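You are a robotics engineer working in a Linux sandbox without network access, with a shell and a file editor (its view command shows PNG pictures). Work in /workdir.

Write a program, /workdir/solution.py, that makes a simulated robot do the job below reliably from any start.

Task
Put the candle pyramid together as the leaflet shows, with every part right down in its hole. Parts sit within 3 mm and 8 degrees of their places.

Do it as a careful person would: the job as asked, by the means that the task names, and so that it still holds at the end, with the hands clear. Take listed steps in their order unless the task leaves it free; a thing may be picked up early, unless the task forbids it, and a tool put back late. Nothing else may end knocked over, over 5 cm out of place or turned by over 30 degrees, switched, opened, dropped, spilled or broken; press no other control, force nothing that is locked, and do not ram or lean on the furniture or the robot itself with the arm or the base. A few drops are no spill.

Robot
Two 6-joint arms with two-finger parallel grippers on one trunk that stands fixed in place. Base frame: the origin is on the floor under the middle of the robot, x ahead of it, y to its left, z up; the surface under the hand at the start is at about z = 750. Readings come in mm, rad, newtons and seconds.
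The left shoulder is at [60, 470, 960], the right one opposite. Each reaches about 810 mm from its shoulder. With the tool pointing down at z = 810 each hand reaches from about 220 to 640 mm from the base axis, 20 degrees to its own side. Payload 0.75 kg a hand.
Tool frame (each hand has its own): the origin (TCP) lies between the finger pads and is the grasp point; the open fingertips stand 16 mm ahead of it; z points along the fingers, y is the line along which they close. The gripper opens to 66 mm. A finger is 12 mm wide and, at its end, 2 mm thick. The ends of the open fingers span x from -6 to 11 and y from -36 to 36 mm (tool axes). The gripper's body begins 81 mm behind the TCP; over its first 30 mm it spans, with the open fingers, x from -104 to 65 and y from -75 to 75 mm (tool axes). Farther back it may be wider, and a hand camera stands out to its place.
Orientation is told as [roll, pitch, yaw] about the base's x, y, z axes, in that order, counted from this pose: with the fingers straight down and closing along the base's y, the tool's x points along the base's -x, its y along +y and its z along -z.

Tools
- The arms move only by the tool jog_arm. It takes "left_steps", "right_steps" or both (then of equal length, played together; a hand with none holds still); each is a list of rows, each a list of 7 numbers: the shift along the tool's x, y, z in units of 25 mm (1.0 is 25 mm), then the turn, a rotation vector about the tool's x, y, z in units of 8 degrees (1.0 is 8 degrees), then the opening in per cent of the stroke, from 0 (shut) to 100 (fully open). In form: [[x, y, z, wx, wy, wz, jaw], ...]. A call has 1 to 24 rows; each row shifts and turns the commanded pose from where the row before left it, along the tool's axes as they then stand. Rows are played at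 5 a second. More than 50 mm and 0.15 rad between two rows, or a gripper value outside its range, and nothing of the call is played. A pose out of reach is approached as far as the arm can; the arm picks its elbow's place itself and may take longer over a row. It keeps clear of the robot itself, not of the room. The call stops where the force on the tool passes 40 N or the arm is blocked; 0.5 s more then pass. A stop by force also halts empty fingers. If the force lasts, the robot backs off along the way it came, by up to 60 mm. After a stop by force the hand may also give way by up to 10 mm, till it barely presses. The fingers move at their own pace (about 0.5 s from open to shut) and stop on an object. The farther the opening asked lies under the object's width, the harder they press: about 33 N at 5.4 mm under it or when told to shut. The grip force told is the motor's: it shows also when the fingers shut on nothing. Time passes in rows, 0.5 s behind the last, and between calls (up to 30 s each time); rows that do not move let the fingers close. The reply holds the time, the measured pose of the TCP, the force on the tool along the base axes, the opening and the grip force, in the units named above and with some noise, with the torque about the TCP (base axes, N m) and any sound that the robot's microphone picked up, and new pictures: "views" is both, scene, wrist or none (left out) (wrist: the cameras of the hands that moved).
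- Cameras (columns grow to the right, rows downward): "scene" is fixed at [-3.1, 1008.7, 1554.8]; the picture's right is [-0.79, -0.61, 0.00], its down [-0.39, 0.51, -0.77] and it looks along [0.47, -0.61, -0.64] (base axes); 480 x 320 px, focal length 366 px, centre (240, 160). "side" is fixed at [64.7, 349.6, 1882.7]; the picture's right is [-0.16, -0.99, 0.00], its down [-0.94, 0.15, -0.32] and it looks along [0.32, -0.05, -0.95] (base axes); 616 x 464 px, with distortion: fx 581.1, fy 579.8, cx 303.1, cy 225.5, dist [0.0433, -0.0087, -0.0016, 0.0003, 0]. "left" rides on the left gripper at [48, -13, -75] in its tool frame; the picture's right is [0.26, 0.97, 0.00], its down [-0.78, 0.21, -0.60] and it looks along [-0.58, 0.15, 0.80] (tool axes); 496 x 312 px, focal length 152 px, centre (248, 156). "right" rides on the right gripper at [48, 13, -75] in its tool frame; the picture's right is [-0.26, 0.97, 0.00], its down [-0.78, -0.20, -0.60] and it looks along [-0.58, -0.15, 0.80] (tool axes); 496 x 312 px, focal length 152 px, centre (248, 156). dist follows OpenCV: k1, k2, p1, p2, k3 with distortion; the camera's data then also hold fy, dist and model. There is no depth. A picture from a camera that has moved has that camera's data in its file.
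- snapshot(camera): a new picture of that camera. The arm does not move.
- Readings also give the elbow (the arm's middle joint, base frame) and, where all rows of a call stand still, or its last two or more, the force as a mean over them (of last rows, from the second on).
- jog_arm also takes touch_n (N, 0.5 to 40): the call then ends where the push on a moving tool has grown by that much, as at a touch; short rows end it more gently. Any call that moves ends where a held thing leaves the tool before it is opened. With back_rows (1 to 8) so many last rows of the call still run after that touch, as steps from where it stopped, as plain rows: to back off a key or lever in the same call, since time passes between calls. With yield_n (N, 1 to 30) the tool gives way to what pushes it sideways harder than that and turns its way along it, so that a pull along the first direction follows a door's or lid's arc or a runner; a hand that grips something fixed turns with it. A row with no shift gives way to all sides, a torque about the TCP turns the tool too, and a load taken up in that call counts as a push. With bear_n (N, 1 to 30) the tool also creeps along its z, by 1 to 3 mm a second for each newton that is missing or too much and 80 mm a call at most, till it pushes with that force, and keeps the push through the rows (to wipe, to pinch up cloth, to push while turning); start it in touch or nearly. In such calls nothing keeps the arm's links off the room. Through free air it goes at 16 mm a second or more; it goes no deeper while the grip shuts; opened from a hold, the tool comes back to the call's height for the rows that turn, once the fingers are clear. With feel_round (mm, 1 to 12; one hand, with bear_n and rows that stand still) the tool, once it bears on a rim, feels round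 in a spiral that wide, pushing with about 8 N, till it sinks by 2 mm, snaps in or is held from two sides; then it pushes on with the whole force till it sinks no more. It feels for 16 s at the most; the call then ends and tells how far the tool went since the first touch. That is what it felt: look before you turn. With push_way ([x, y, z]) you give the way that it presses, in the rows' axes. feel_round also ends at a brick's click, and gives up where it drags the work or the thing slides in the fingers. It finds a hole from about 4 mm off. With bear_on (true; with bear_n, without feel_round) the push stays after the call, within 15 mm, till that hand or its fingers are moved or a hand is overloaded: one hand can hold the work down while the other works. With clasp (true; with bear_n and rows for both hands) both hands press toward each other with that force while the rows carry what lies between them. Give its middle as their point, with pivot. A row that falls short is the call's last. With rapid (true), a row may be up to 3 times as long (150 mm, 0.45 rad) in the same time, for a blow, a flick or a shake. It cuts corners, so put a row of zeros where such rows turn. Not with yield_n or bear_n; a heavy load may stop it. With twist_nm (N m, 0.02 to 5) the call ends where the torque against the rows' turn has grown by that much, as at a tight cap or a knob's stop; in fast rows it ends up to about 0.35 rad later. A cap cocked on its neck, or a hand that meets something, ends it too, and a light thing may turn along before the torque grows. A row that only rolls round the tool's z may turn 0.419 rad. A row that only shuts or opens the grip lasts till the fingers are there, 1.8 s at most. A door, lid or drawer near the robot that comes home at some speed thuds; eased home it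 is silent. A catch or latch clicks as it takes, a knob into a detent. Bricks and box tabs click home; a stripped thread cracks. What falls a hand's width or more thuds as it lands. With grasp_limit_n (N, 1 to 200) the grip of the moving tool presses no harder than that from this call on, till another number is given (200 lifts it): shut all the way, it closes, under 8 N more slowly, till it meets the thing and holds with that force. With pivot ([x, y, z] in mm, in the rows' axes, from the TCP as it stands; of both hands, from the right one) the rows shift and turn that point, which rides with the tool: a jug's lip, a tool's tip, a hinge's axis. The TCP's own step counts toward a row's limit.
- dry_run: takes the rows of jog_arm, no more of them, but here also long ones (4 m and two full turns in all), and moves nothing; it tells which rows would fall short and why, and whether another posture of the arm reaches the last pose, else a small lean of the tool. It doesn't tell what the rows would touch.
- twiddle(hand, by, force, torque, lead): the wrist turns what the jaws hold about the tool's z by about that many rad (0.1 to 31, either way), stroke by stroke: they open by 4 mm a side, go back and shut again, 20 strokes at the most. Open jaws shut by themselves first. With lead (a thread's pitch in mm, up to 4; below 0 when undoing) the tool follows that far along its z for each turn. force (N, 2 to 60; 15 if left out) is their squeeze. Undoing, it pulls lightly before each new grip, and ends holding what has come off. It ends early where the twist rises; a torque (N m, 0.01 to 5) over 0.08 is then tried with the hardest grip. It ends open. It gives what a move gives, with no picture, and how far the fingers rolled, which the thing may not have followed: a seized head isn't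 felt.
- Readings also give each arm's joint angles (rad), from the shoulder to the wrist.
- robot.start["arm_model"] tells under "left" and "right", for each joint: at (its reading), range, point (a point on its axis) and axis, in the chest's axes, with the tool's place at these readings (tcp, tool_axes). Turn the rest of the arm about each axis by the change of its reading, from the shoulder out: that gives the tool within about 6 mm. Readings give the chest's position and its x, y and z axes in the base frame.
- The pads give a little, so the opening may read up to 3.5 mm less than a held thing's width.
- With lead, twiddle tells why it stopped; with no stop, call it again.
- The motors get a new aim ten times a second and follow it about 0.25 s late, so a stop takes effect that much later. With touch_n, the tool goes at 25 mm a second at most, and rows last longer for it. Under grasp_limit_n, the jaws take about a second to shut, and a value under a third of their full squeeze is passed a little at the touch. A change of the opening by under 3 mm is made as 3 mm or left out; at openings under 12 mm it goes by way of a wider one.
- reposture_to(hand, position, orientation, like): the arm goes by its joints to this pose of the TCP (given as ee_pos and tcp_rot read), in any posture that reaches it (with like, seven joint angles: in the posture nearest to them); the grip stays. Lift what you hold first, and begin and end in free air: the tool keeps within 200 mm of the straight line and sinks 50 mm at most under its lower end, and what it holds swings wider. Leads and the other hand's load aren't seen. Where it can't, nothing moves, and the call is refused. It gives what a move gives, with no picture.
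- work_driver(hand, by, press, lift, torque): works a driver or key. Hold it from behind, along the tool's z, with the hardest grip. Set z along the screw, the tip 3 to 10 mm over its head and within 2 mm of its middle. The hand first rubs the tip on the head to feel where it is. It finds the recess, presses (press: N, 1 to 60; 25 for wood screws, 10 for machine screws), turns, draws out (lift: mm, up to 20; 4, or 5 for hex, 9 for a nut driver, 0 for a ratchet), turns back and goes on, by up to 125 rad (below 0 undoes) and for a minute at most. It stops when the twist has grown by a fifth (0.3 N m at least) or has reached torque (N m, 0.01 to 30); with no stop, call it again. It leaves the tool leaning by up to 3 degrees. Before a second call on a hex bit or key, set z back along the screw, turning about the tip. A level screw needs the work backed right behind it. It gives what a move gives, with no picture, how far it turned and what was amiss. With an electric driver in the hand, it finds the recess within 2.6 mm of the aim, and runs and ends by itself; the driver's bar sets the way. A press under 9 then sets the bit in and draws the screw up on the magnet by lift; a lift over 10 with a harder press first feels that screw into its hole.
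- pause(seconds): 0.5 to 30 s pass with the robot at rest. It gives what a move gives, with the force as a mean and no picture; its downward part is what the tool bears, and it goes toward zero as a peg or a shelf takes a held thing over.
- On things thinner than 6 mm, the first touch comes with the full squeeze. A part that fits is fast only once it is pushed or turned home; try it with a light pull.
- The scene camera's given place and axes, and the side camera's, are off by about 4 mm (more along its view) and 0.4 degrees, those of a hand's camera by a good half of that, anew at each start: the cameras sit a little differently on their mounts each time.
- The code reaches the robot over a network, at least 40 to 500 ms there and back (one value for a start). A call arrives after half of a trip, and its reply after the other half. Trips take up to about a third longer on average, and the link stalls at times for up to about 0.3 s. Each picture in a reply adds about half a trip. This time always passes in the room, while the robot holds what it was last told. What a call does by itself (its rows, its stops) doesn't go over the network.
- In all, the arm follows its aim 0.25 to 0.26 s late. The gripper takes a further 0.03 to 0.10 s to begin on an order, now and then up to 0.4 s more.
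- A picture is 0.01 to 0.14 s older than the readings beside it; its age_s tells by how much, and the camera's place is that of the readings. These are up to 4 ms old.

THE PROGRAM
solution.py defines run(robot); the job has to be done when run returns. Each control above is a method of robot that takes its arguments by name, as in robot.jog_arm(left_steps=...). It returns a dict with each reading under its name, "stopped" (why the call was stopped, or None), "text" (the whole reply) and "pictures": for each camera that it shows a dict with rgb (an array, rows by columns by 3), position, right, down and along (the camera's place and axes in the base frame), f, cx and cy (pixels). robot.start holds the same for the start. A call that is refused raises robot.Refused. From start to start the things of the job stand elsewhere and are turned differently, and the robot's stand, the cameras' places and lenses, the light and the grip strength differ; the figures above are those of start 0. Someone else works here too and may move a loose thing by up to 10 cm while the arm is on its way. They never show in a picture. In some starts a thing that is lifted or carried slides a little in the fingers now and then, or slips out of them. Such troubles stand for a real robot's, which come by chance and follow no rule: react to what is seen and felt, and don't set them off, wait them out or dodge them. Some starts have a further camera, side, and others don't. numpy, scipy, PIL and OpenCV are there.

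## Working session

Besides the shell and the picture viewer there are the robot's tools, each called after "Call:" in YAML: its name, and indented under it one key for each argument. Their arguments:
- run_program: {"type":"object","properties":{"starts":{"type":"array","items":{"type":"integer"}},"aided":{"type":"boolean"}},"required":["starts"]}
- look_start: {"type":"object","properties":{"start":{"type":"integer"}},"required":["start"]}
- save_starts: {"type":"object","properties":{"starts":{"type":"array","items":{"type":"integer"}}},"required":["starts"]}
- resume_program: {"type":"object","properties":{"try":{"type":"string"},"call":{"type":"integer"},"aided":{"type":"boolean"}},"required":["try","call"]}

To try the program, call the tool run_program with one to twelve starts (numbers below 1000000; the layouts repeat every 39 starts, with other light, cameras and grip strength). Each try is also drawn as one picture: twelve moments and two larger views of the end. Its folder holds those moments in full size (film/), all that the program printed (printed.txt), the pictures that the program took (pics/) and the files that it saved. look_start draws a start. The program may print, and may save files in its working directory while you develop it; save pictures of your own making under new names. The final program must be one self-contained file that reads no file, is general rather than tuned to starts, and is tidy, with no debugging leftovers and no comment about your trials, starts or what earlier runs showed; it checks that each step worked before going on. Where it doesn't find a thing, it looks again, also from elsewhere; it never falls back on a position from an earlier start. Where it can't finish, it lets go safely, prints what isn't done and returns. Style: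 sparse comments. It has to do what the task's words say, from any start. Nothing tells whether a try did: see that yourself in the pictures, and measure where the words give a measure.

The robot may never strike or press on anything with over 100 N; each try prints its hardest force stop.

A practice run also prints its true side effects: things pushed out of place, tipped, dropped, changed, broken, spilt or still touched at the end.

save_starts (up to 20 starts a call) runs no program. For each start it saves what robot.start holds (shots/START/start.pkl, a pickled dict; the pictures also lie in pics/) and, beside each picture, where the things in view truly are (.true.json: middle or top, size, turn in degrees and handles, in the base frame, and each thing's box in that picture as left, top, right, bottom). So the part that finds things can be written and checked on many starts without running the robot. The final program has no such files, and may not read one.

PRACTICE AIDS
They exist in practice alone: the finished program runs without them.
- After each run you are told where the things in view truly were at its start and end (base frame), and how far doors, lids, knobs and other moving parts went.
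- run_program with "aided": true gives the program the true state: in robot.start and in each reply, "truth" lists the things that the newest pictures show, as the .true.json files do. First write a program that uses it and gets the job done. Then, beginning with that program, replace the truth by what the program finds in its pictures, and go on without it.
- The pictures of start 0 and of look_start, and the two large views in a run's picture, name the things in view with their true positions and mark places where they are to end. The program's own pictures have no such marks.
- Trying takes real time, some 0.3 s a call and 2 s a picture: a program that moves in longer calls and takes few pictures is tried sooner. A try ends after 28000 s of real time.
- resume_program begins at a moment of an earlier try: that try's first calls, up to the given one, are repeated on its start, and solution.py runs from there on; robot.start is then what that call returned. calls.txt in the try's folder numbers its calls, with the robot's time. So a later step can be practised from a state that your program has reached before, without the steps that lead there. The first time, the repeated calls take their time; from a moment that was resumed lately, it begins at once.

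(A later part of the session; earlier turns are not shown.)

```bash
cd /workdir && cat src/j_job.py
```

```text
# ---------------------------------------------------------------- the job

LEAFLET = DISC, FIR, SNOWMAN, POST, CROSS, CANDLE, HUB, VANE
UNSEEN = Shape().box(OTHER, (-290, 130), (-480, 440), (0, 175), edges=False).done()
SHIFTS = [far * np.array([-math.cos(a), math.sin(a), 0])
          for far, ways in ((0, [0]), (30, [0]), (64, [-40, 0, 35]), (100, [-25, 0, 25])) for a in np.radians(ways)]
NEAREST_BASE, MOST_STEPS, MOST_MISHAPS = 435.0, 160, 14
LOOKOUTS = {'left': ((-150, 300), (20, 320), (-160, 80), (-10, 0), (-170, -120), (0, -170)),
            'right': ((-160, -360), (20, -350), (-80, -200))}


class Job:
    def __init__(self, robot):
        self.cell, self.shifts_tried = Cell(robot), set()
        self.known = self.stowed = self.checked = False
        self.surveys = self.drags = self.audits = self.nudges = self.turns = 0

    def loose(self, kind):
        return [part for part in self.cell.parts if part.kind is kind and not part.seat]

    def lacking(self, kind):
        return kind.count - sum(part.kind is kind and part.seat is not None for part in self.cell.parts)

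    def begin(self):
        cell = self.cell
        cell.calibrate()
        for _ in range(2):
            if cell.find_kit():
                return
            for arm in cell.arms:
                cell.follow(arm, np.linspace(arm.q, solved(arm, pose(PARKS[arm.side], tool(0))), 20))
        raise Trouble('the kit is not to be seen')

    def tour(self, arm):
        """Views of the mat from above, from other places on each survey."""
        cell, views, vary = self.cell, [], min(self.surveys, 1)
        park(cell, cell.other(arm))
        for x, y in LOOKOUTS[arm.side]:
            target, slope = apply(cell.kit.T, (x, y, 20) + vary * RNG.uniform(-35, 35, 3) * (1, 1, 0)), 0.85
            slope += vary * RNG.uniform(-0.15, 0.12)
            q = vantage(cell, arm, target, 270, lambda sight, far: far / 150 + 1.5 * abs(sight[2] + slope))
            if q is not None:
                travel(cell, arm, q)
                views.append(cell.look(arm))
        return [view for view in views if view.sure]

    def survey(self):
        """Checks the known parts and searches for the others."""
        cell = self.cell
        cell.hazards = [(UNSEEN, cell.kit.T)]
        views = [view for view in map(cell.look, cell.arms) if view.sure]
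        for arm in cell.arms:
            views += self.tour(arm)
            for part in list(cell.parts):
                self.check(nearest_views(cell.dress(views), part, 3), part)
            Finder(cell, views + cell.overview()).search()
            if len(cell.parts) == sum(kind.count for kind in KINDS) and self.surveys < 2:
                break
        for kind in LEAFLET:
            for part in self.loose(kind):
                self.recognise(cell.dress(views), part)
        cell.hazards, self.known, self.surveys = [], True, self.surveys + 1

    def check(self, views, part):
        """Forgets a part that the views don't bear out; a seated one has the benefit of the doubt and a closer look."""
        cell, gone = self.cell, False
        if not part.seat:
            gone = not views or (track(cell, views, part, spread(0.5, 1), spread(3, 5)) or 0) < 0.5
        elif views and support(views, [part.node])[0] < 0.65:
            score = track_seated(cell, views, part) or 1
            gone = score < 0.33
            if 0.33 <= score < 0.65:
                try:
                    self.inspect(cell.left, part, part.seat)
                except Lost as lost:
                    gone = lost.part is part
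        if gone:
            cell.forget(part)

    def recognise(self, views, part):
        """Notes a part that was found in its seat."""
        for seat in vacant(self.cell, part, seats_of(self.cell, part.kind)):
            d = gap(part.world(), matched(part.kind, seat.world(), part.world()))
            if norm(d[:3]) < 5 and norm(d[3:]) < 10 * DEG:
                seated(self.cell, nearest_views(views, part, 3), part, seat)

    def inspect(self, arm, part, seat):
        """Sees whether a part has got into its seat; in doubt, also from the side."""
        cell = self.cell
        views = [cell.look(arm)]
        try:
            good = seated(cell, views, part, seat, strict=True)
        except Lost:
            good = False
        if not good:
            target = apply(seat.world(), part.kind.key)
            others = [(p.kind.shape, p.world()) for p in cell.parts if p is not part]
            q = vantage(cell, arm, target, 130, lambda sight, far: far / 100 + 2 * abs(sight[2] + 0.45),
                        lambda eye: cast(others, eye, unit(target - eye)[None])[0][0] > norm(target - eye) - 15)
            if q is not None:
                travel(cell, arm, q)
                views.append(cell.look(arm))
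            good = seated(cell, views, part, seat)
        if good and seat.final and part.kind in (DISC, HUB) and not cell.riders(part):
            orient(cell, views, part)
        return good

    def carry_out(self, move):
        cell, part, arm = self.cell, move.part, move.take.arm
        stance = move.take
        try:
            if not take(cell, part, stance):
                return
            part.moves += 1
            if not move.leave:
                hand_over(cell, part)
                return self.put_away(part.arm, part)
            stance, self.checked = move.leave, self.checked and not move.seat.final
            Insertion(cell, part, move.seat, stance).run()
            if not move.seat.gates:
                track_loose(cell, cell.look(arm), part)
            elif not self.inspect(arm, part, move.seat):
                raise Trouble('the %s is not right down' % part.kind.name)
            part.tries = 0
        except Trouble:
            part.tries += 1
            cell.failed.append(stance.T @ stance.grasp.T)
            raise

    def put_away(self, arm, part):
        """Frees a hand: the part goes into a holder if that works, else it is let go close over the mat."""
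        for seat in holders_of(self.cell, part) if part.tries < 3 else ():
            stance = site_at(self.cell, arm, part, seat).stance(grasp_as_held(part))
            if stance:
                Insertion(self.cell, part, seat, stance).run()
                self.inspect(arm, part, seat)
                return
        self.let_go(arm, part)

    def let_go(self, arm, part):
        cell = self.cell
        hand, rise, opening, way = lay_down(cell, part)
        reach(cell, arm, lambda: shifted(hand, Z * rise), lambda view: None)
        slide(cell, arm, hand, 4.0)
        cell.grip(arm, opening)
        cell.forget(part)
        self.known = False
        back_off(cell, arm, way)

    def recover(self, trouble):
        """Gets the hands free after a mishap."""
        cell = self.cell
        if not cell.check_kit():
            self.known = False
        for arm in cell.arms:
            part = cell.held(arm)
            if part and arm.width < 1.2:
                cell.forget(part)
                cell.grip(arm, 30)
                self.known = False
            elif part:
                withdraw(cell, arm)
                if isinstance(trouble, Lost) and trouble.part is part or part.tries > 3:
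                    self.let_go(arm, part)
                else:
                    part.tries += 1
                    self.put_away(arm, part)
        if isinstance(trouble, Lost):
            if trouble.part in cell.parts and not trouble.part.arm:
                cell.forget(trouble.part)
            self.known = False

    def stow(self, part):
        holders = holders_of(self.cell, part)
        move = Planner(self.cell).plan([part], holders) if holders else None
        if move and move.cost < 9:
            self.carry_out(move)

    def open_seats(self, kind):
        """Lists of seats that may be filled next, the preferred list first: far seats go before near ones."""
        cell = self.cell
        placed = [part for part in cell.parts if part.seat]
        seats = [seat for seat in seats_of(cell, kind)
                 if all(norm(seat.world()[:3, 3] - part.world()[:3, 3]) > 14 for part in placed)]
        seats.sort(key=lambda seat: (not in_the_way(cell, kind, seat), -norm(seat.world()[:3, 3] - cell.left.shoulder)))
        if kind is CANDLE:
            return [[seat, Seat(seat.T, seat.gates, seat.on, True, drop=5.0)] for seat in seats]
        if kind is not VANE or seats and in_the_way(cell, kind, seats[0]):
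            return [[seat] for seat in seats]
        # Vanes go in so that they balance, and the hub is turned to suit the arm.
        load = sum((part.seat.T[:2, 3] for part in placed if part.kind is VANE), np.zeros(2))
        even, dial = [seat for seat in seats if norm(load + seat.T[:2, 3]) < 1.1 * SLOT_AT] or seats, {}
        for turn, seat in itertools.product(np.radians(sorted(range(-160, 181, 20), key=abs)), even):
            T = spin(turn) @ seat.T
            if not turn or self.turns < 16:
                dial.setdefault(round(math.atan2(T[1, 0], T[0, 0]) / DEG) % 360, Seat(T, seat.gates, seat.on, True, turn=turn))
        return [list(dial.values()), seats]

    def dragged(self):
        return gap(self.cell.kit.T, self.cell.room.T)[:3] * (1, 1, 0)

    def helpful_shift(self, parts, seats, limit):
        """The board's place, counted from where it stood at first, that suits these parts best; None if none helps."""
        cell, before, found = self.cell, self.cell.kit.T, []
        stage = sum(part.seat is not None for part in cell.parts)
        for k, to in enumerate(SHIFTS if self.drags < 12 else ()):
            T, way = shifted(cell.room.T, to), norm(to - self.dragged())
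            if way > 20 and T[0, 3] > NEAREST_BASE and (stage, k) not in self.shifts_tried:
                cell.kit.T, planner = T, Planner(cell)
                try:
                    costs = [move.cost if move else math.inf for part in parts for move in [planner.plan([part], seats)]]
                finally:
                    cell.kit.T = before
                if min(costs) < limit:
                    found.append((np.minimum(costs, 18).mean() + (way + norm(to)) / 70, k))
        if not found:
            return None
        self.shifts_tried.add((stage, min(found)[1]))
        return SHIFTS[min(found)[1]] - 5 * X

    def overhanging(self):
        return [part for part in self.cell.parts if part.node.parent is self.cell.kit and in_holder(part) is None
                and apply(part.node.T, part.kind.points)[:, 0].min() < MAT_X[0] - 10]

    def shift_board(self, to):
        cell, self.nudges = self.cell, 0
        if self.overhanging():
            self.survey()
        for part in self.overhanging():
            self.stow(part)
            if not self.known:
                self.survey()
        for _ in range(4):
            way = to - self.dragged()
            if norm(way) > 16:
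                self.drags += 1
                drag(cell, way / math.ceil(norm(way) / 72))

    def advance(self, kind):
        """Brings a part of this kind nearer to a seat, or shifts the board where an arm doesn't reach."""
        cell, choices = self.cell, self.open_seats(kind)
        for seats in choices:
            blocking = [part for seat in seats if not seat.turn for part in in_the_way(cell, kind, seat)]
            for part in blocking:
                if part.kind is not kind and part.moves < 3:
                    part.moves += 1
                    return self.stow(part)
            parts = [part for part in self.loose(kind) if part in blocking] or self.loose(kind)
            move = Planner(cell).plan(parts, seats)
            cost = move.cost if move else math.inf
            if not (move and move.fair):
                shift = self.helpful_shift(parts, seats, cost - 2)
                if shift is not None:
                    return self.shift_board(shift)
            if cost > 9:
                move = Planner(cell).detour(parts, seats, cost - 1) or move
            if move and move.seat.turn:
                self.turns += 1
                hub = next(part for part in cell.parts if part.node is move.seat.on)
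                return straighten(cell, hub, float(np.clip(move.seat.turn, -60 * DEG, 60 * DEG)))
            if move:
                return self.carry_out(move)
        self.known = False
        raise Trouble('there is no way to bring a %s to its place' % kind.name)

    def audit(self):
        """Looks the pyramid over from several sides; what seems amiss gets a closer look."""
        cell, views = self.cell, []
        target = apply(cell.kit.T, (0, 0, 100))
        for arm, side in ((cell.right, 0.5), (cell.left, -0.9), (cell.left, 0.0)):
            q = vantage(cell, arm, target, 230, lambda sight, far: far / 150 + norm(sight - (0.8, side, -0.5)) * 2)
            if q is not None:
                park(cell, cell.other(arm))
                travel(cell, arm, q)
                views.append(cell.look(arm))
        views, self.audits = [view for view in views if view.sure], self.audits + 1
        for part in sorted((part for part in cell.parts if part.seat), key=lambda part: LEAFLET.index(part.kind)):
            seen, before = nearest_views(views, part, 3), (part.world(), part.cov, part.seat.on, part.seat)
            with contextlib.suppress(Lost):
                if not seen or seated(cell, seen, part, part.seat):
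                    continue
            part.rest(*before)
            self.inspect(cell.left, part, part.seat)

    def step(self):
        """Does the next thing on the leaflet. False when there is none left."""
        cell = self.cell
        kind = next((kind for kind in LEAFLET if self.lacking(kind)), None)
        top = next((part for k in (HUB, CROSS) for part in cell.parts if part.kind is k and part.seat), None)
        if not self.known:
            self.survey()
        elif not self.stowed:
            self.stowed = True
            for hub in self.loose(HUB):
                self.stow(hub)
        elif kind in (HUB, None) and top and lean(top) > (2.5 if top.kind is HUB else 1.5) and self.nudges < 4:
            self.nudges += 1
            straighten(cell, top)
        elif not kind and norm(self.dragged()) > 42 and self.drags < 20:
            self.checked = False
            self.shift_board(20 * unit(self.dragged()))
        elif kind in (CROSS, HUB, None) and not self.checked and self.audits < 9:
            self.checked = True
            self.audit()
        elif kind and not self.loose(kind):
            self.known = False
            raise Trouble('a %s is missing' % kind.name)
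        elif kind:
            self.advance(kind)
        else:
            return False
        return True

    def work(self):
        trouble, mishaps = None, 0
        for _ in range(MOST_STEPS):
            try:
                if trouble:
                    self.recover(trouble)
                    trouble = None
                if not self.step():
                    return
            except Exception as error:
                trouble, mishaps = error, mishaps + 1
                print('trouble:', error)
                if mishaps > MOST_MISHAPS:
                    return

    def finish(self):
        """Frees the hands, takes them away and tells what isn't done."""
        cell = self.cell
        for arm in cell.arms:
            try:
                withdraw(cell, arm)
                if cell.held(arm):
                    self.let_go(arm, cell.held(arm))
                park(cell, arm)
            except Exception as error:
                print('trouble:', error)
        undone = ['%d x %s' % (self.lacking(kind), kind.name) for kind in LEAFLET if self.lacking(kind)]
        undone += ['the frame leans' for part in cell.parts if part.kind is HUB and part.seat and lean(part) > 4]
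        print('not done: ' + ', '.join(undone) if undone else 'the pyramid is complete')


def run(robot):
    job = Job(robot)
    try:
        job.begin()
    except Trouble as error:
        print('nothing is done:', error)
        return
    job.work()
    job.finish()
```

```bash
cd /workdir && cat src/i_hands.py
```

```text
# ---------------------------------------------------------------- taking and leaving parts

def matched(kind, T, like):
    """Among a part's equal poses, the one that is nearest to `like`."""
    if not kind.folds:
        return pose(T[:3, 3], swing(like[:3, 2], T[:3, 2]) @ like[:3, :3])
    return min((T @ spin(a) for a in kind.spins()), key=lambda U: norm(gap(U, like)[3:]))


def at_rest(part, seat):
    """The pose that a part has in a seat, counted from what the seat is on; a vane droops a little."""
    droop = spin(4 * DEG, Y, (12, 0, 0)) if part.kind is VANE and seat.final else np.eye(4)
    return matched(part.kind, seat.T @ droop, inv(seat.on.world()) @ part.world())


def track(cell, views, part, *drifts):
    """Fits a part to fresh views, allowing it ever larger moves. Tells how well they bear it out, None if it is hidden."""
    riders = {rider.node: (at_rest(rider, rider.seat), spread(0.4, 2)) for rider in cell.riders(part) if rider.seat}
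    targets, best = [part.node, *riders], None
    start = [node.T for node in targets]
    if support(views, targets)[1] < 12:
        return None
    for k, drift in enumerate(drifts):
        for node, T in zip(targets, start):
            node.T = T
        if k:
            align(views, targets, part.node, part.cov + drift)
        cov = fit(views, targets, {part.node: (start[0], part.cov + drift), **riders}, ROUGH[2:] + FINE)[part.node]
        score, count = support(views, targets)
        if best is None or score > best[0] + 0.05 + 3 / (count + 1):
            best = score, [node.T for node in targets], cov
        if score > 0.8:
            break
    score, poses, part.cov = best if best[0] > 0.4 else (best[0], start, part.cov)
    for node, T in zip(targets, poses):
        node.T = T
    return score


def hovering(part):
    """How far a loose part seems to be above its holder or the mat."""
    holder = in_holder(part)
    if holder is not None:
        return part.node.T[2, 3] - holder[2, 3]
    return lowest(part) if abs(lowest(part)) < 3 else 0.0


def track_loose(cell, view, part):
    """A picture tells least along the line of sight; there, what the part rests on tells more."""
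    key = part.node.T[:3, :3] @ part.kind.key
    score = (track_seated(cell, [view], part) if part.seat else
             track(cell, [view], part, about(spread(0.3, 1), key), about(spread((6, 6, 1.5), 10), key)))
    if score is not None and score < 0.45:
        raise Lost(part)
    if part.node.parent is cell.kit:
        ray = unit(apply(part.world(), part.kind.key) - view.eye()) @ cell.kit.T[:3, :3]
        part.node.T = shifted(part.node.T, ray * 0.8 * hovering(part) / max(-ray[2], 0.5))


def track_held(cell, view, part):
    """A held part keeps to the pads' plane; it may swing about their middle, or slide down between them."""
    pad, down = PAD - part.node.T[:3, 3], np.r_[part.arm.hand()[2, :3] * (1, 0, 1), 0, 0, 0]
    slip = np.outer(down, down)
    score = track(cell, [view], part, about(spread((0.12, 0.08, 0.12), 0.4) + 0.05 * slip, pad),
                  about(spread((0.5, 0.2, 0.5), (3, 8, 3)) + 12 * slip, pad))
    if score is not None and score < 0.4:
        score = track(cell, [view], part, about(spread(1, 1), pad), about(spread((4, 0.3, 4), (6, 30, 6)) + 40 * slip, pad))
    if score is not None and score < 0.35:
        raise Lost(part)


def rest_on_rim(view, part, excess):
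    """Corrects how a held part hangs, given that it rests on a rim and is lower by `excess` than it seems."""
    R, pad, pushed = part.node.parent.T[:3, :3], PAD - part.node.T[:3, 3], max(-excess, 0)
    ray, up, swung = unit(part.node.world()[:3, 3] - view.eye()) @ R, R[2], cross(pad, Y)
    ways = np.array([np.r_[ray, 0, 0, 0], np.r_[up * (1, 0, 1), 0, 0, 0] * 0.4 * pushed,
                     np.r_[swung, Y] * 3 * DEG * pushed * min(abs(swung @ up) / 23, 1) ** 2])
    rates = ways[:, :3] @ up
    part.node.T = nudge(part.node.T, -min(excess, 1.6) * rates @ ways / (rates @ rates + 0.25))


def orient(cell, views, part):
    """Finds how the disc or the hub is turned, from its holes and from what it carries; small turns are likelier."""
    node, start, found = part.node, part.node.T, []
    targets = [node] + [rider.node for rider in cell.riders(part) if rider.seat]

    def evidence(T):
        node.T = T
        score, count = support(views, targets)
        return (score - 0.33) * count

    half = 180 if len(targets) > 1 else 90 if part.kind is DISC else 30
    turns = np.radians(np.arange(-half, half, 3))
    scan = np.array([evidence(start @ spin(turn)) for turn in turns])
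    peaks = np.nonzero((scan >= np.roll(scan, 1)) & (scan > np.roll(scan, -1)))[0]
    for turn in (0.0, *turns[peaks[np.argsort(-scan[peaks])][:half // 30 + 1]]):
        node.T = start @ spin(turn)
        cov = fit(views, targets, {node: (node.T, spread(0.3, (0.5, 0.5, 3)))}, ROUGH[2:] + FINE[:3])[node]
        found.append((evidence(node.T) - min(abs(turn), 1) * (10 if len(targets) > 1 else 1), len(found), node.T, cov))
    node.T, part.cov = max(found)[2:]
    return support(views, targets)[0]


def track_seated(cell, views, part):
    """The disc and the hub turn freely, and the frame may lean."""
    score = track(cell, views, part, spread((0.2, 0.2, 0.05), (0.3, 0.3, 3)), spread((0.4, 0.4, 0.1), (0.8, 0.8, 15)),
                  spread((4, 4, 0.2), (2.5, 2.5, 6)))
    if score is not None and part.kind in (DISC, HUB):
        holes, count = support(views, [part.node], HOLE)
        if score < 0.55 or holes < 0.6 and count > 10:
            return orient(cell, views, part)
    return score


def track_carrier(cell, views, seat):
    for part in cell.parts:
        if part.node is seat.on:
            score = track_seated(cell, views, part)
            if score is not None and score < 0.4:
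                raise Lost(part)


def seize(cell, part, stance):
    """Shuts the fingers on a part. False if it turns out to lie otherwise than the plan assumed."""
    arm, grasp = stance.arm, stance.grasp

    def goal(back):
        return shifted(matched(part.kind, part.world(), stance.T) @ grasp.T, stance.way * back)

    def review(view):
        for other in cell.parts:
            near = norm(apply(other.world(), other.kind.key) - goal(0)[:3, 3]) < 110
            if other is part or near and not other.seat and not part.tries:
                track_loose(cell, view, other)

    if not part.arm:
        park(cell, cell.other(arm))
    arm.opening = stance.opening / 0.66
    reach(cell, arm, lambda: goal(BACK_OFF), review)
    for back, tolerance in ((13, 1.5), (0, 0.7), (0, 0.7), (0, None)):
        track_loose(cell, cell.look(arm), part)
        moved, left = gap(goal(0), stance.T @ grasp.T), gap(goal(0), arm.hand())
        if back and (norm(moved[:3]) > 4 or norm(moved[3:]) > 7 * DEG):
            return False
        if tolerance is None or norm(left[:3]) < 1.0:
            break
        slide(cell, arm, goal(back), 6.0, tolerance)
    cell.grip(arm, 0)
    if not -4.5 < arm.width - grasp.width < 2.5 or arm.width < 1.2:
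        cell.grip(arm, stance.opening)
        back_off(cell, arm, stance.way)
        raise Trouble('the grip on the %s is wrong' % part.kind.name)
    return True


def note_held(part, stance):
    T = inv(stance.arm.hand()) @ part.world()
    pinched = apply(matched(part.kind, T, inv(stance.grasp.T)) @ stance.grasp.T, PAD)
    T = shifted(T, -Y * pinched[1])
    part.hang(stance.arm, T, about(spread((0.8, 0.3, 0.6), 2), PAD - T[:3, 3]))


def take(cell, part, stance):
    """Grasps a part and lifts it clear."""
    if not seize(cell, part, stance):
        return False
    note_held(part, stance)
    slide(cell, stance.arm, shifted(stance.arm.hand(), Z * stance.rise), 5.0)
    track_held(cell, cell.look(stance.arm), part)
    return True


def hand_over(cell, part):
    """Passes a held part on to the other hand."""
    giver, before = part.arm, (part.node.T, part.cov)
    q, stance = meeting(cell, part)
    travel(cell, giver, q)
    cell.look(giver)
    part.cov = about(spread(7, 3), PAD - part.node.T[:3, 3])
    try:
        for _ in range(3):
            stance.T = part.world()
            if seize(cell, part, stance):
                note_held(part, stance)
                break
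        else:
            raise Trouble('the hands do not meet')
    finally:
        if part.arm is giver:
            part.hang(giver, *before)
    cell.grip(giver, giver.width + 10)
    back_off(cell, giver, -giver.hand()[:3, 2])
    park(cell, giver)
    track_held(cell, cell.look(part.arm), part)


def lean(part):
    """How far the top of the cross frame or of the hub stands off its place."""
    top = Z * part.kind.key[2]
    return norm((apply(part.world(), top) - apply(part.seat.world(), top))[:2])


def straighten(cell, part, turn=0.0):
    """Takes hold of the cross frame or the hub where it sits, sets the frame upright by it and, if asked, turns it."""
    upright, found = matched(part.kind, part.seat.world(), part.world()), []
    for arm, turn in itertools.product(cell.arms, {turn, turn / 2}):
        site = Site(cell, arm, part, part.world(), 0)
        change = upright @ spin(turn) @ inv(part.world())
        for grasp in FINIAL if part.kind is HUB else part.kind.grasps:
            site.reached[grasp] = sorted((max(cost, awkwardness(arm, end)), a) for cost, a in site.reachable(grasp)
                                         for end in [arm.solve(change @ site.T @ spin(a) @ grasp.T)] if end is not None)
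            stance = site.stance(grasp)
            if stance:
                found.append((stance.cost + grasp.cost - 3 * abs(turn), len(found), stance, turn))
    if not found:
        raise Trouble('there is no hold on the %s' % part.kind.name)
    stance, turn = min(found)[2:]
    arm = stance.arm
    if not seize(cell, part, stance):
        return
    T = matched(part.kind, part.seat.world(), part.world()) @ spin(turn)
    pads, held = arm.hand() @ pose(PAD), apply(inv(part.world()) @ arm.hand(), PAD)
    goal = pose(np.r_[apply(T, held)[:2], pads[2, 3]], rot(Z * turn) @ pads[:3, :3]) @ pose(-PAD)
    try:
        slide(cell, arm, goal, 5.0)
        part.rest(T, spread((1, 1, 0.2), (1, 1, 3)), part.seat.on, part.seat)
        cell.look(arm, pressed=True)
        slide(cell, arm, nudge(goal, 0.7 * gap(arm.hand(), arm.node.T) * (1, 1, 0, 0, 0, 0)), 3.0, 0.7)
    finally:
        cell.grip(arm, stance.opening)
    back_off(cell, arm, rot(Z * turn) @ stance.way)
    track_loose(cell, cell.look(arm), part)


def grasp_now(part, planned):
    """The planned grasp, corrected to how the part hangs in the hand."""
    grasp = Grasp((0, 0, 0), 0, 0, planned.width, 0)
    grasp.T = inv(matched(part.kind, part.node.T, inv(planned.T)))
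    return grasp


class Search:
    """Where a hole may be, counted from where the pictures put it; a tip finds it from about `slack` mm off."""

    GRID = np.moveaxis(np.mgrid[-20:21, -20:21], 0, -1) / 2.75

    def __init__(self, slack, sight):
        self.slack, self.veer = slack, np.zeros(2)
        square = dot(self.GRID, self.GRID) - 0.5 * (self.GRID @ sight[:2]) ** 2
        self.chance = sum(share * np.exp(-square / 2 / s ** 2) / s ** 2 for share, s in ((4, 1.0), (1, 3.0)))

    def best(self):
        return self.slack * self.GRID.reshape(-1, 2)[cv2.GaussianBlur(self.chance, (0, 0), 2.5).argmax()]

    def missed(self, landing):
        self.veer = np.clip(self.veer + 0.4 * (landing - self.best()), -1.2, 1.2)
        d = self.GRID - landing / self.slack
        self.chance *= 1 - 0.85 * np.exp(-dot(d, d) / 2)


class Insertion:
    """Lowers a held part into a seat, aiming by the hand's camera and trying around the aim where a rim stops it."""

    def __init__(self, cell, part, seat, stance):
        self.cell, self.part, self.seat, self.stance, self.arm = cell, part, seat, stance, stance.arm
        self.offset = np.zeros(3)

    def goal(self, height):
        T = shifted(matched(self.part.kind, self.seat.world(), self.stance.T), Z * height + self.offset)
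        return T @ grasp_now(self.part, self.stance.grasp).T

    def entrance(self):
        """The pose from which the part is lowered; a little lower than planned where the arm is at its limit."""
        return first_reached(self.arm, [self.goal(self.stance.rise + self.seat.drop - less) for less in (0, 3, 6, 9)])

    def miss(self, T=None):
        """Where the part's tip is from the aim at the bottom of the seat."""
        return (self.part.world() if T is None else T)[:3, 3] - self.seat.world()[:3, 3] - self.offset

    def observe(self, pressed=False):
        self.view = self.cell.look(self.arm, pressed)
        track_carrier(self.cell, [self.view], self.seat)
        track_held(self.cell, self.view, self.part)
        return self.miss(self.part.node.world())

    def strayed(self, shift, turn):
        """Whether the hand's pose at the seat has come to differ this much from the planned one."""
        change = gap(shifted(self.goal(self.seat.drop), -self.offset), self.stance.T @ self.stance.grasp.T)
        return norm(change[:3]) > shift or norm(change[3:]) > turn * DEG

    def review(self, view=None):
        """Chooses the stance anew if the part has shifted in the hand or the seat has turned."""
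        if view:
            track_carrier(self.cell, [view], self.seat)
            track_held(self.cell, view, self.part)
        if self.strayed(2.5, 4):
            stance = site_at(self.cell, self.arm, self.part, self.seat).stance(grasp_now(self.part, self.stance.grasp))
            if stance is None:
                raise Trouble('the %s hangs badly in the hand' % self.part.kind.name)
            self.stance = stance

    def approach(self):
        self.review()
        reach(self.cell, self.arm, self.entrance, self.review)
        self.observe()

    def move(self, height, step=6.0):
        slide(self.cell, self.arm, self.goal(height), step)

    def aim(self, gate, hover):
        """Holds the tip where turning the shoulder alone takes it through the rim; gives that turn for each mm."""
        for _ in range(4):
            if gate == self.seat.gates[0] and self.strayed(7, 10):
                withdraw(self.cell, self.arm)
                self.approach()
            q, tip = solved(self.arm, self.goal(gate - 0.5)), self.part.node.T[:3, 3]
            arc = self.arm.jacobian(q, tip)[:3, 1]
            slide(self.cell, self.arm, self.arm.hand(q + SHOULDER * hover / arc[2]), 4.0, 0.45, tip, unit(arc))
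            miss = self.observe()
            if norm((miss + arc * (gate - 0.5 - miss[2]) / arc[2])[:2]) < 0.6 and abs(miss[2] - gate - hover) < 2.5:
                break
        return SHOULDER / -arc[2]

    def peck(self, gate, down):
        """Dips the tip toward a rim; tells where it got to from the aim."""
        start, length = self.arm.q, self.miss()[2] - gate + 5
        self.cell.follow(self.arm, [start + down * length * share for share in (0.3, 0.65, 1)])
        miss = self.observe(True)
        if gate - 2.5 < miss[2] < gate - 1.3:
            self.cell.follow(self.arm, [start + down * (length + more) for more in (1.5, 3)])
            miss = self.observe(True)
        return miss

    def enter(self, gate, floor):
        """Takes the tip through a rim and on to the height `floor`, or as near to that as it goes freely."""
        search = Search(0.55 if self.part.kind is VANE else 0.85, unit(self.seat.world()[:3, 3] - self.view.eye()))
        for k in range(24 if self.part.kind is VANE else 14):
            self.offset = np.r_[search.best() - search.veer, 0]
            down, start = self.aim(gate, 3.5 if k else 5.0), self.arm.q
            *landing, height = self.peck(gate, down) + self.offset
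            if height < gate - 2.5:
                self.offset = np.r_[landing, 0] * 0.6 * (norm(self.part.node.T[:3, 3] - PAD) < 80)
                if self.sink(floor):
                    return
                height = self.observe(True)[2]
                if height < max(gate - 6, floor + 2.5):
                    return
            search.missed(np.array(landing))
            if abs(height - gate) > 0.8:
                rest_on_rim(self.view, self.part, height - gate)
            self.cell.follow(self.arm, [start - down])
        raise Trouble('the %s does not go in' % self.part.kind.name)

    def sink(self, height):
        """Goes down in short steps for as long as the part follows. Tells whether it got there."""
        while self.miss()[2] > height + 1:
            before = self.miss()[2]
            self.move(max(before - 5, height), 3.0)
            if self.miss()[2] > max(before - 0.4 * min(5, before - height), height + 1):
                return False
        return True

    def run(self):
        cell, arm, gates, drop = self.cell, self.arm, self.seat.gates, self.seat.drop
        self.approach()
        for gate, floor in zip(gates, [g + HOVER for g in gates[1:]] + [drop + 0.5 - min(self.part.tries, 2)]):
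            if self.miss()[2] > gate + HOVER + 8:
                self.move(gate + HOVER - 4, 5.0)
                self.observe()
            self.enter(gate, floor)
        if not gates:
            self.sink(0.0)
        T = shifted(self.part.world(), -Z * self.miss()[2])
        cell.grip(arm, self.stance.opening)
        self.part.rest(T, spread(0.5, 1), self.seat.on)
        back_off(cell, arm, self.stance.way)


def seated(cell, views, part, seat, strict=False):
    """Measures a part that should be in a seat, and notes whether it is."""
    track_carrier(cell, views, seat)
    target = seat.on.world() @ at_rest(part, seat)
    play = 10.0 if part.kind in (CROSS, HUB) and seat.final and not strict else 0.0
    part.rest(target, spread((0.3 + play / 3, 0.3 + play / 3, 2.5), 2), seat.on)
    score = track(cell, views, part, spread(0.1, 0.1), spread((4, 4, 7), 8))
    if score is not None and score < 0.45:
        raise Lost(part)
    d, tilt = gap(part.world(), target), angle(part.world()[:3, 2], target[:3, 2])
    good = score is not None and norm(d[:2]) < (2.2 if strict else 3.5 + play) and d[2] < 2.6 - 0.6 * strict and tilt < 8 * DEG
    if good and seat.final:
        part.rest(shifted(part.world(), -Z * d[2]), spread((1, 1, 0.15), 1), seat.on, seat)
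        track(cell, views, part, spread(0.1, 0.1))
    return good


MAT_MIDDLE, MAT_GYRATION = np.array([np.mean(MAT_X), np.mean(MAT_Y), 0]), 270.0
HANDLES = [(np.array((x, y, z)), 30.2, (0, 180)) for x in (-165, -125, -85) for y, z in ((170, 13), (-245, 12))] + [
    (np.array((-170.4, -135, 13)), 40.2, (0, 90, 180, 270))]


def handle(cell, shift):
    """The arm, the tool's pose on the kit and the rack's width that pull the board this way and keep it straightest."""
    found, askew = [], gap(cell.kit.T, cell.room.T)[5]
    for arm, (at, width, headings) in itertools.product(cell.arms, HANDLES):
        sweep, lever = Sweep(cell, arm, width + 22, alone=True), cell.kit.T[:3, :3] @ (at - MAT_MIDDLE)
        turn = 0.8 * cross(lever, shift)[2] / (MAT_GYRATION ** 2 + lever @ lever)
        for heading, tilt in itertools.product(headings, range(-20, 61, 10)):
            grasp = Grasp(at, heading * DEG, tilt, width, 0).T
            T = cell.kit.T @ grasp
            path = [arm.solve(shifted(T, d - T[:3, 2] * back)) for d in (0, 1.2 * shift) for back in (0, BACK_OFF)]
            if all(q is not None for q in path) and min(sweep.room(q) for q in path[:2]) > 2.5:
                cost = max(awkwardness(arm, q) for q in path) + abs(askew + turn) / (1.5 * DEG) + abs(tilt) / 60
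                found.append((cost, len(found), arm, grasp, width))
    if not found:
        raise Trouble('the board has no free handle')
    return min(found)[2:]


def drag(cell, shift):
    """Pulls the kit's board across the table by one of its racks."""
    arm, grasp, width = handle(cell, shift)
    park(cell, cell.other(arm))
    arm.opening = (width + 22) / 0.66
    reach(cell, arm, lambda: cell.kit.T @ grasp @ pose(-BACK_OFF * Z), lambda view: None)
    for back in (15, 0):
        cell.look(arm)
        slide(cell, arm, cell.kit.T @ grasp @ pose(-back * Z), 6.0, 1.2)
    cell.grip(arm, 0)
    start, lead = arm.hand(), 8 * unit(shift)
    try:
        for _ in range(4 if abs(arm.width - width) < 5 else 0):
            goals = [shifted(start, shift + lead * share) for share in (1, 0.5, 0)]
            slide(cell, arm, first_reached(arm, goals), 3.0)
            left = (shift - gap(arm.hand(), start)[:3]) * (1, 1, 0)
            lead = lead + left
            if norm(left) < 5 or norm(lead) > 45:
                break
    finally:
        cell.kit.T = shifted(cell.kit.T, gap(arm.hand(), start)[:3] * (1, 1, 0))
        cell.resync(arm)
        cell.grip(arm, width + 22)
    back_off(cell, arm, -arm.hand()[:3, 2])
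    cell.follow_kit(cell.overview())
    for each in cell.arms:
        each.lose_bearings()
    cell.look(arm)
```

```bash
cd /workdir && cat src/h_plan.py
```

```text
# ---------------------------------------------------------------- choosing grasps

def awkwardness(arm, q):
    near_limit = np.maximum(0.25 - np.minimum(q - arm.low, arm.high - q), 0).sum()
    return 6 * near_limit + 0.35 * abs(q[3]) + 0.12 * abs(q[5]) + 3 * max(0.75 - q[2], 0) + 2 * max(0.5 - q[4], 0)


def bad_memories(cell, hand):
    return sum(1.5 for T in cell.failed if norm(hand[:3, 3] - T[:3, 3]) < 12 and norm(gap(hand, T)[3:]) < 18 * DEG)


class Stance:
    """How an arm takes or leaves a part: the grasp, the part's pose, the opening and the clear way in and out."""

    def __init__(self, site, grasp, T, opening, way, cost):
        self.arm, self.rise = site.arm, site.rise
        self.grasp, self.T, self.opening, self.way, self.cost = grasp, T, opening, way, cost


def clearance(cell, part, T, within=10.0, ignore=()):
    """The least distance of a part at this pose from the kit and the other parts."""
    P = apply(T, part.kind.points)
    bodies = [(b.shape, b.world()) for b in (*cell.fixtures, cell.room)]
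    bodies += [(p.kind.shape, p.world()) for p in cell.parts if p is not part and p not in ignore]
    return min(shape.distance(apply(inv(U), P), within).min() for shape, U in bodies)


class Site:
    """A pose of a part, with the stances that an arm has there.

    `rise` is how far the part is lifted out or lowered in, and `aimed` tells that its tip has to be in view."""

    def __init__(self, cell, arm, part, T, rise=10.0, spins=None, ignore=()):
        self.cell, self.arm, self.part, self.T = cell, arm, part, T
        self.spins, self.ignore = part.kind.spins() if spins is None else spins, [part, *ignore]
        clear = (h for h in np.arange(rise, 160, 6) if clearance(cell, part, shifted(T, Z * h), ignore=ignore) > 6)
        self.rise = rise and next(clear, 160)
        self.sweeps, self.reached, self.best, self.aimed, self.extra = {}, {}, {}, False, []

    def sweep(self, width, with_part):
        if (width, with_part) not in self.sweeps:
            extra = self.extra + [(self.part.kind.shape, self.T)] * with_part
            self.sweeps[width, with_part] = Sweep(self.cell, self.arm, width, None, self.ignore, extra, alone=True)
        return self.sweeps[width, with_part]

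    def reachable(self, grasp):
        if grasp not in self.reached:
            arm, found = self.arm, []
            tip = inv(grasp.T @ arm.mount)[:3, 3]
            blind = self.aimed * min(max(math.atan2(abs(tip[1]), tip[2]) / DEG - 42, 0) / 10, 2.5) ** 2
            for a in self.spins:
                q = arm.ik(self.T @ spin(a) @ grasp.T)
                if arm.allows(q):
                    found.append((blind + awkwardness(arm, q) + bad_memories(self.cell, self.T @ spin(a) @ grasp.T), a))
            self.reached[grasp] = sorted(found)
        return self.reached[grasp]

    def bound(self, grasp):
        found = self.reachable(grasp)
        return found[0][0] if found else math.inf

    def stance(self, grasp):
        if grasp not in self.best:
            best = None
            for cost, a in self.reachable(grasp):
                if best and cost >= best.cost:
                    break
                found = self.check(grasp, self.T @ spin(a), cost)
                if found and (best is None or found.cost < best.cost):
                    best = found
            self.best[grasp] = best
        return self.best[grasp]

    def room(self, sweep, hand, moves, enough):
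        """The least room of the hand at these shifts of its pose; negative where the arm doesn't reach."""
        for move in (moves[-1], *moves[:-1]):
            T = shifted(hand, move)
            q = self.arm.solve(T)
            reached = q is not None and q[2] > 0.5 and np.minimum(q - self.arm.low, self.arm.high - q).min() > 0.02
            enough = sweep.room(q, T, enough) if reached else -9.0
            if enough < 0:
                break
        return enough

    def check(self, grasp, T, cost):
        hand = T @ grasp.T
        lifts = np.outer(np.linspace(0, self.rise, 2 + int(self.rise / 15)), Z)
        held = self.room(self.sweep(grasp.width, False), hand, lifts, 6.0)
        best = None
        for spare, extra in ((20, 0), (13, 0.4), (8, 1)) if held >= 0 else ():
            opening = min(grasp.width + spare, 66)
            for way in (-hand[:3, 2], unit(Z - hand[:3, 2]), Z):
                room = self.room(self.sweep(opening, True), hand, np.outer((0, 0.25, 0.6, 1), way * BACK_OFF), held)
                if room >= 0:
                    total = cost + extra + 3 * (1 - room / 6) ** 2
                    if best is None or total < best.cost:
                        best = Stance(self, grasp, T, opening, way, total)
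                    if room >= 2:
                        return best
        return best


def transfer(source, target, limit=math.inf):
    """The cheapest grasp that works at both sites: its cost and the two stances."""
    best = None
    bounds = [(g.cost + source.bound(g) + target.bound(g), k) for k, g in enumerate(source.part.kind.grasps)]
    for bound, k in sorted(bounds):
        if bound >= limit:
            break
        grasp = source.part.kind.grasps[k]
        take = source.stance(grasp)
        leave = take and target.stance(grasp)
        if leave and grasp.cost + take.cost + leave.cost < limit:
            limit = grasp.cost + take.cost + leave.cost
            best = limit, take, leave
    return best


def meeting(cell, part):
    """The holding arm's posture and the other arm's stance for passing a part from hand to hand."""
    giver, taker, found = part.arm, cell.other(part.arm), []
    for _ in range(2500):
        T = pose(RNG.uniform((330, -150, 880), (520, 150, 1080)), rot(unit(RNG.normal(size=3)) * math.pi * RNG.random() ** 0.4))
        q = giver.ik(T @ inv(part.node.T))
        for grasp in part.kind.grasps if giver.allows(q) and awkwardness(giver, q) < 1.5 else ():
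            other = taker.ik(T @ grasp.T) if grasp.cost < 1.3 else None
            if taker.allows(other):
                found.append((awkwardness(giver, q) + awkwardness(taker, other) + grasp.cost + T[2, 3] / 150, len(found), q, grasp))
    sweep = sweep_now(cell, giver)
    for _, _, q, grasp in sorted(found)[:400]:
        if sweep.room(q, enough=25.0) > 24:
            site = Site(cell, taker, part, giver.hand(q) @ part.node.T, 0)
            site.extra = hand_bodies(giver, q, giver.width)
            stance = site.stance(grasp)
            if stance and stance.cost < 3:
                return q, stance
    raise Trouble('the hands have no place to meet')


def seats_of(cell, kind):
    """Where parts of this kind belong."""
    home = {part.kind: part.node for part in cell.parts if part.seat}
    if kind in (FIR, SNOWMAN):
        return [Seat(pose((x, 0, 19.3)), [8], home[DISC], True) for x in (PEG_AT, -PEG_AT) if DISC in home]
    if kind is VANE:
        return [Seat(spin(k * math.pi / 3) @ pose((SLOT_AT + 0.25, 0, 146.2)), [15], home[HUB], True)
                for k in range(6) if HUB in home]
    at, gates = {DISC: ((0, 0, 6.7), [18.4]), POST: ((POST_AT, POST_AT, 4.8), [15]), CROSS: ((0, 0, 129.3), [18]),
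                 CANDLE: ((CUP_AT, 0, 21.5), [12.4]), HUB: ((0, 0, 38.7), [101.1, 17])}[kind]
    return [Seat(pose(apply(spin(a), at)), gates, cell.base, True) for a in QUARTERS[:kind.count]]


def vacant(cell, part, seats):
    others = [p.world()[:3, 3] for p in cell.parts if p is not part]
    return [seat for seat in seats if all(norm(seat.world()[:3, 3] - at) > 12 for at in others)]


def in_the_way(cell, kind, seat):
    """The loose parts that lie in a seat or over it."""
    P = np.vstack([apply(seat.world(), kind.points) + Z * h for h in (0, 12, 24)])
    return [p for p in cell.parts if not p.seat and p.kind.shape.distance(apply(inv(p.world()), P), 2.0).min() < 1]


def in_holder(part):
    """The pose of the holder in which a part stands or leans, or None."""
    for T, depth in part.kind.holders:
        mouth = apply(inv(part.node.T) @ T, depth * Z)
        if norm(mouth[:2]) < 5 and abs(mouth[2] - depth) < 13 and angle(T[:3, 2], part.node.T[:3, 2]) < 20 * DEG:
            return T
    return None


def holders_of(cell, part):
    seats = [Seat(spin(1, rotvec(swing(T[:3, 2], Z)), apply(T, -8 * Z)) @ T, [depth], cell.kit)
             for T, depth in part.kind.holders if norm(gap(T, part.node.T)[:3]) > 5]
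    return [seat for seat in vacant(cell, part, seats)
            if clearance(cell, part, shifted(seat.world(), Z * (seat.gates[0] + 8))) > 4]


def spots_of(cell, part, R, most):
    """Free places on the mat to lay a part at, tipped by R; those that suit both arms come first."""
    kind, found = part.kind, []
    height = 1 - (kind.points @ R[2]).min()
    for x, y, turn in itertools.product(range(-200, 50, 40), range(-400, 400, 40), range(0, 360, 30)):
        Q = rot(Z * turn * DEG) @ R
        T = pose((x, y, height) - Q @ kind.key * (1, 1, 0), Q)
        P = apply(T, kind.points[::6]) * (1, 1, 0)
        if P[:, 0].min() > MAT_X[0] + 10 and KIT.distance(P + 13 * Z, 13.0).min() > 12.5:
            far = [norm(apply(cell.kit.T @ T, (0, 0, 0)) - arm.shoulder) for arm in cell.arms]
            found.append((max(far) + RNG.uniform(0, 60), len(found), Seat(T, [], cell.kit)))
    free = (seat for _, _, seat in sorted(found) if clearance(cell, part, shifted(seat.world(), Z * 20), 20.0) > 18)
    return list(itertools.islice(free, most))


def grasp_as_held(part):
    grasp = Grasp((0, 0, 0), 0, 0, part.arm.width + 1.5, 0)
    grasp.T = inv(part.node.T)
    return grasp


def lay_down(cell, part):
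    """The hand's pose for leaving a held part on the mat, the height to come from, the opening and the way back."""
    arm, grasp = part.arm, grasp_as_held(part)
    for R in (part.kind.lying, part.kind.rests[0], swing(part.node.T[:3, :3].T @ -Z, Z)):
        for seat in spots_of(cell, part, R, 60) if R is not None else ():
            stance = Site(cell, arm, part, shifted(seat.world(), 4 * Z)).stance(grasp)
            if stance and stance.cost < 4:
                return stance.T @ grasp.T, stance.rise, stance.opening, stance.way
    sweep, found = sweep_now(cell, arm), []
    for x, y, heading, tilt in itertools.product(range(-180, 50, 40), range(-400, 400, 40), range(-90, 91, 45), (0, 30)):
        R = tool(heading * DEG, tilt * DEG)
        hand = pose(apply(cell.kit.T, (x, y, 6 - ((sweep.points @ R[2]) - sweep.margins).min())), R)
        low, high = arm.solve(hand), arm.solve(shifted(hand, 25 * Z))
        if low is not None and high is not None and sweep.room(low) > 3:
            found.append((awkwardness(arm, low) - sweep.room(high, enough=30.0) / 10 - x / 100, len(found), hand))
    if not found:
        raise Trouble('there is no place for the %s' % part.kind.name)
    return min(found)[2], 25, min(arm.width + 15, 66), Z


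def site_at(cell, arm, part, seat):
    rise = (seat.gates[0] if seat.gates else 0) + HOVER - seat.drop
    turning = [p for p in cell.parts if seat.turn and p.node.parent is seat.on]
    site = Site(cell, arm, part, shifted(seat.world(), Z * seat.drop), rise, None if seat.gates else [0.0], turning)
    site.aimed = bool(seat.gates)
    return site


class Move:
    """A part's way from where it is to a seat, in one grasp; with no stance to leave it in, to the other hand."""

    def __init__(self, part, seat, cost, take, leave):
        self.part, self.seat, self.cost, self.take, self.leave = part, seat, cost, take, leave
        self.fair = cost < (9.0 if seat.final else 11.5)


class Planner:
    """Finds the next move, by way of a holder or the mat where no single grasp will do."""

    GOOD, RELAY = 4.5, 1.5

    def __init__(self, cell):
        self.cell, self.sites = cell, {}

    def site(self, arm, part, seat):
        if (arm, part, seat) not in self.sites:
            self.sites[arm, part, seat] = (site_at(self.cell, arm, part, seat) if seat else
                                           Site(self.cell, arm, part, part.world()))
        return self.sites[arm, part, seat]

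    def direct(self, part, seat, limit=math.inf, source=None):
        best = None
        for arm, extra in zip(self.cell.arms, (seat.cost, seat.cost + 0.5)):
            found = transfer(self.site(arm, part, source), self.site(arm, part, seat), limit - extra)
            if found:
                limit = found[0] + extra
                best = Move(part, seat, limit, *found[1:])
        return best

    def relayed(self, part, seats, stops, limit):
        best = None
        for stop in stops:
            first = self.direct(part, stop, limit - self.RELAY)
            for seat in seats if first else ():
                second = self.direct(part, seat, limit - self.RELAY - first.cost, stop)
                if second:
                    limit = first.cost + self.RELAY + second.cost
                    best = Move(part, stop, limit, first.take, first.leave)
            if limit < 2 * self.GOOD - 1:
                break
        return best

    def plan(self, parts, seats):
        """The first move toward bringing one of the parts to one of the seats."""
        best = None
        for part, seat in itertools.product(parts, seats):
            best = self.direct(part, seat, best.cost if best else math.inf) or best
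        for part in parts if not best or best.cost > self.GOOD else ():
            best = self.relayed(part, seats, holders_of(self.cell, part), best.cost if best else math.inf) or best
        return best or self.rescue(parts)

    def rescue(self, parts):
        """A vane on its back or its side is picked up as it lies."""
        best = None
        for part, arm, grasp in itertools.product(parts, self.cell.arms, UPTURNED):
            stance = part.kind is VANE and part.node.T[2, 2] < 0.85 and self.site(arm, part, None).stance(grasp)
            if stance and (best is None or stance.cost + grasp.cost + 3 < best.cost):
                best = Move(part, Seat(part.node.T, [], self.cell.kit), stance.cost + grasp.cost + 3, stance, None)
        return best

    def detour(self, parts, seats, limit):
        """A first move by way of the mat; from there it may take a holder as well to get to a seat."""
        for part in parts:
            if part.kind.lying is not None and part.moves < 4:
                spots = spots_of(self.cell, part, part.kind.lying, 150)
                best = self.relayed(part, seats, spots, limit)
                if not best and limit == math.inf and in_holder(part) is None:
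                    best = self.relayed(part, holders_of(self.cell, part), spots, limit)
                if best:
                    return best
        return None
```

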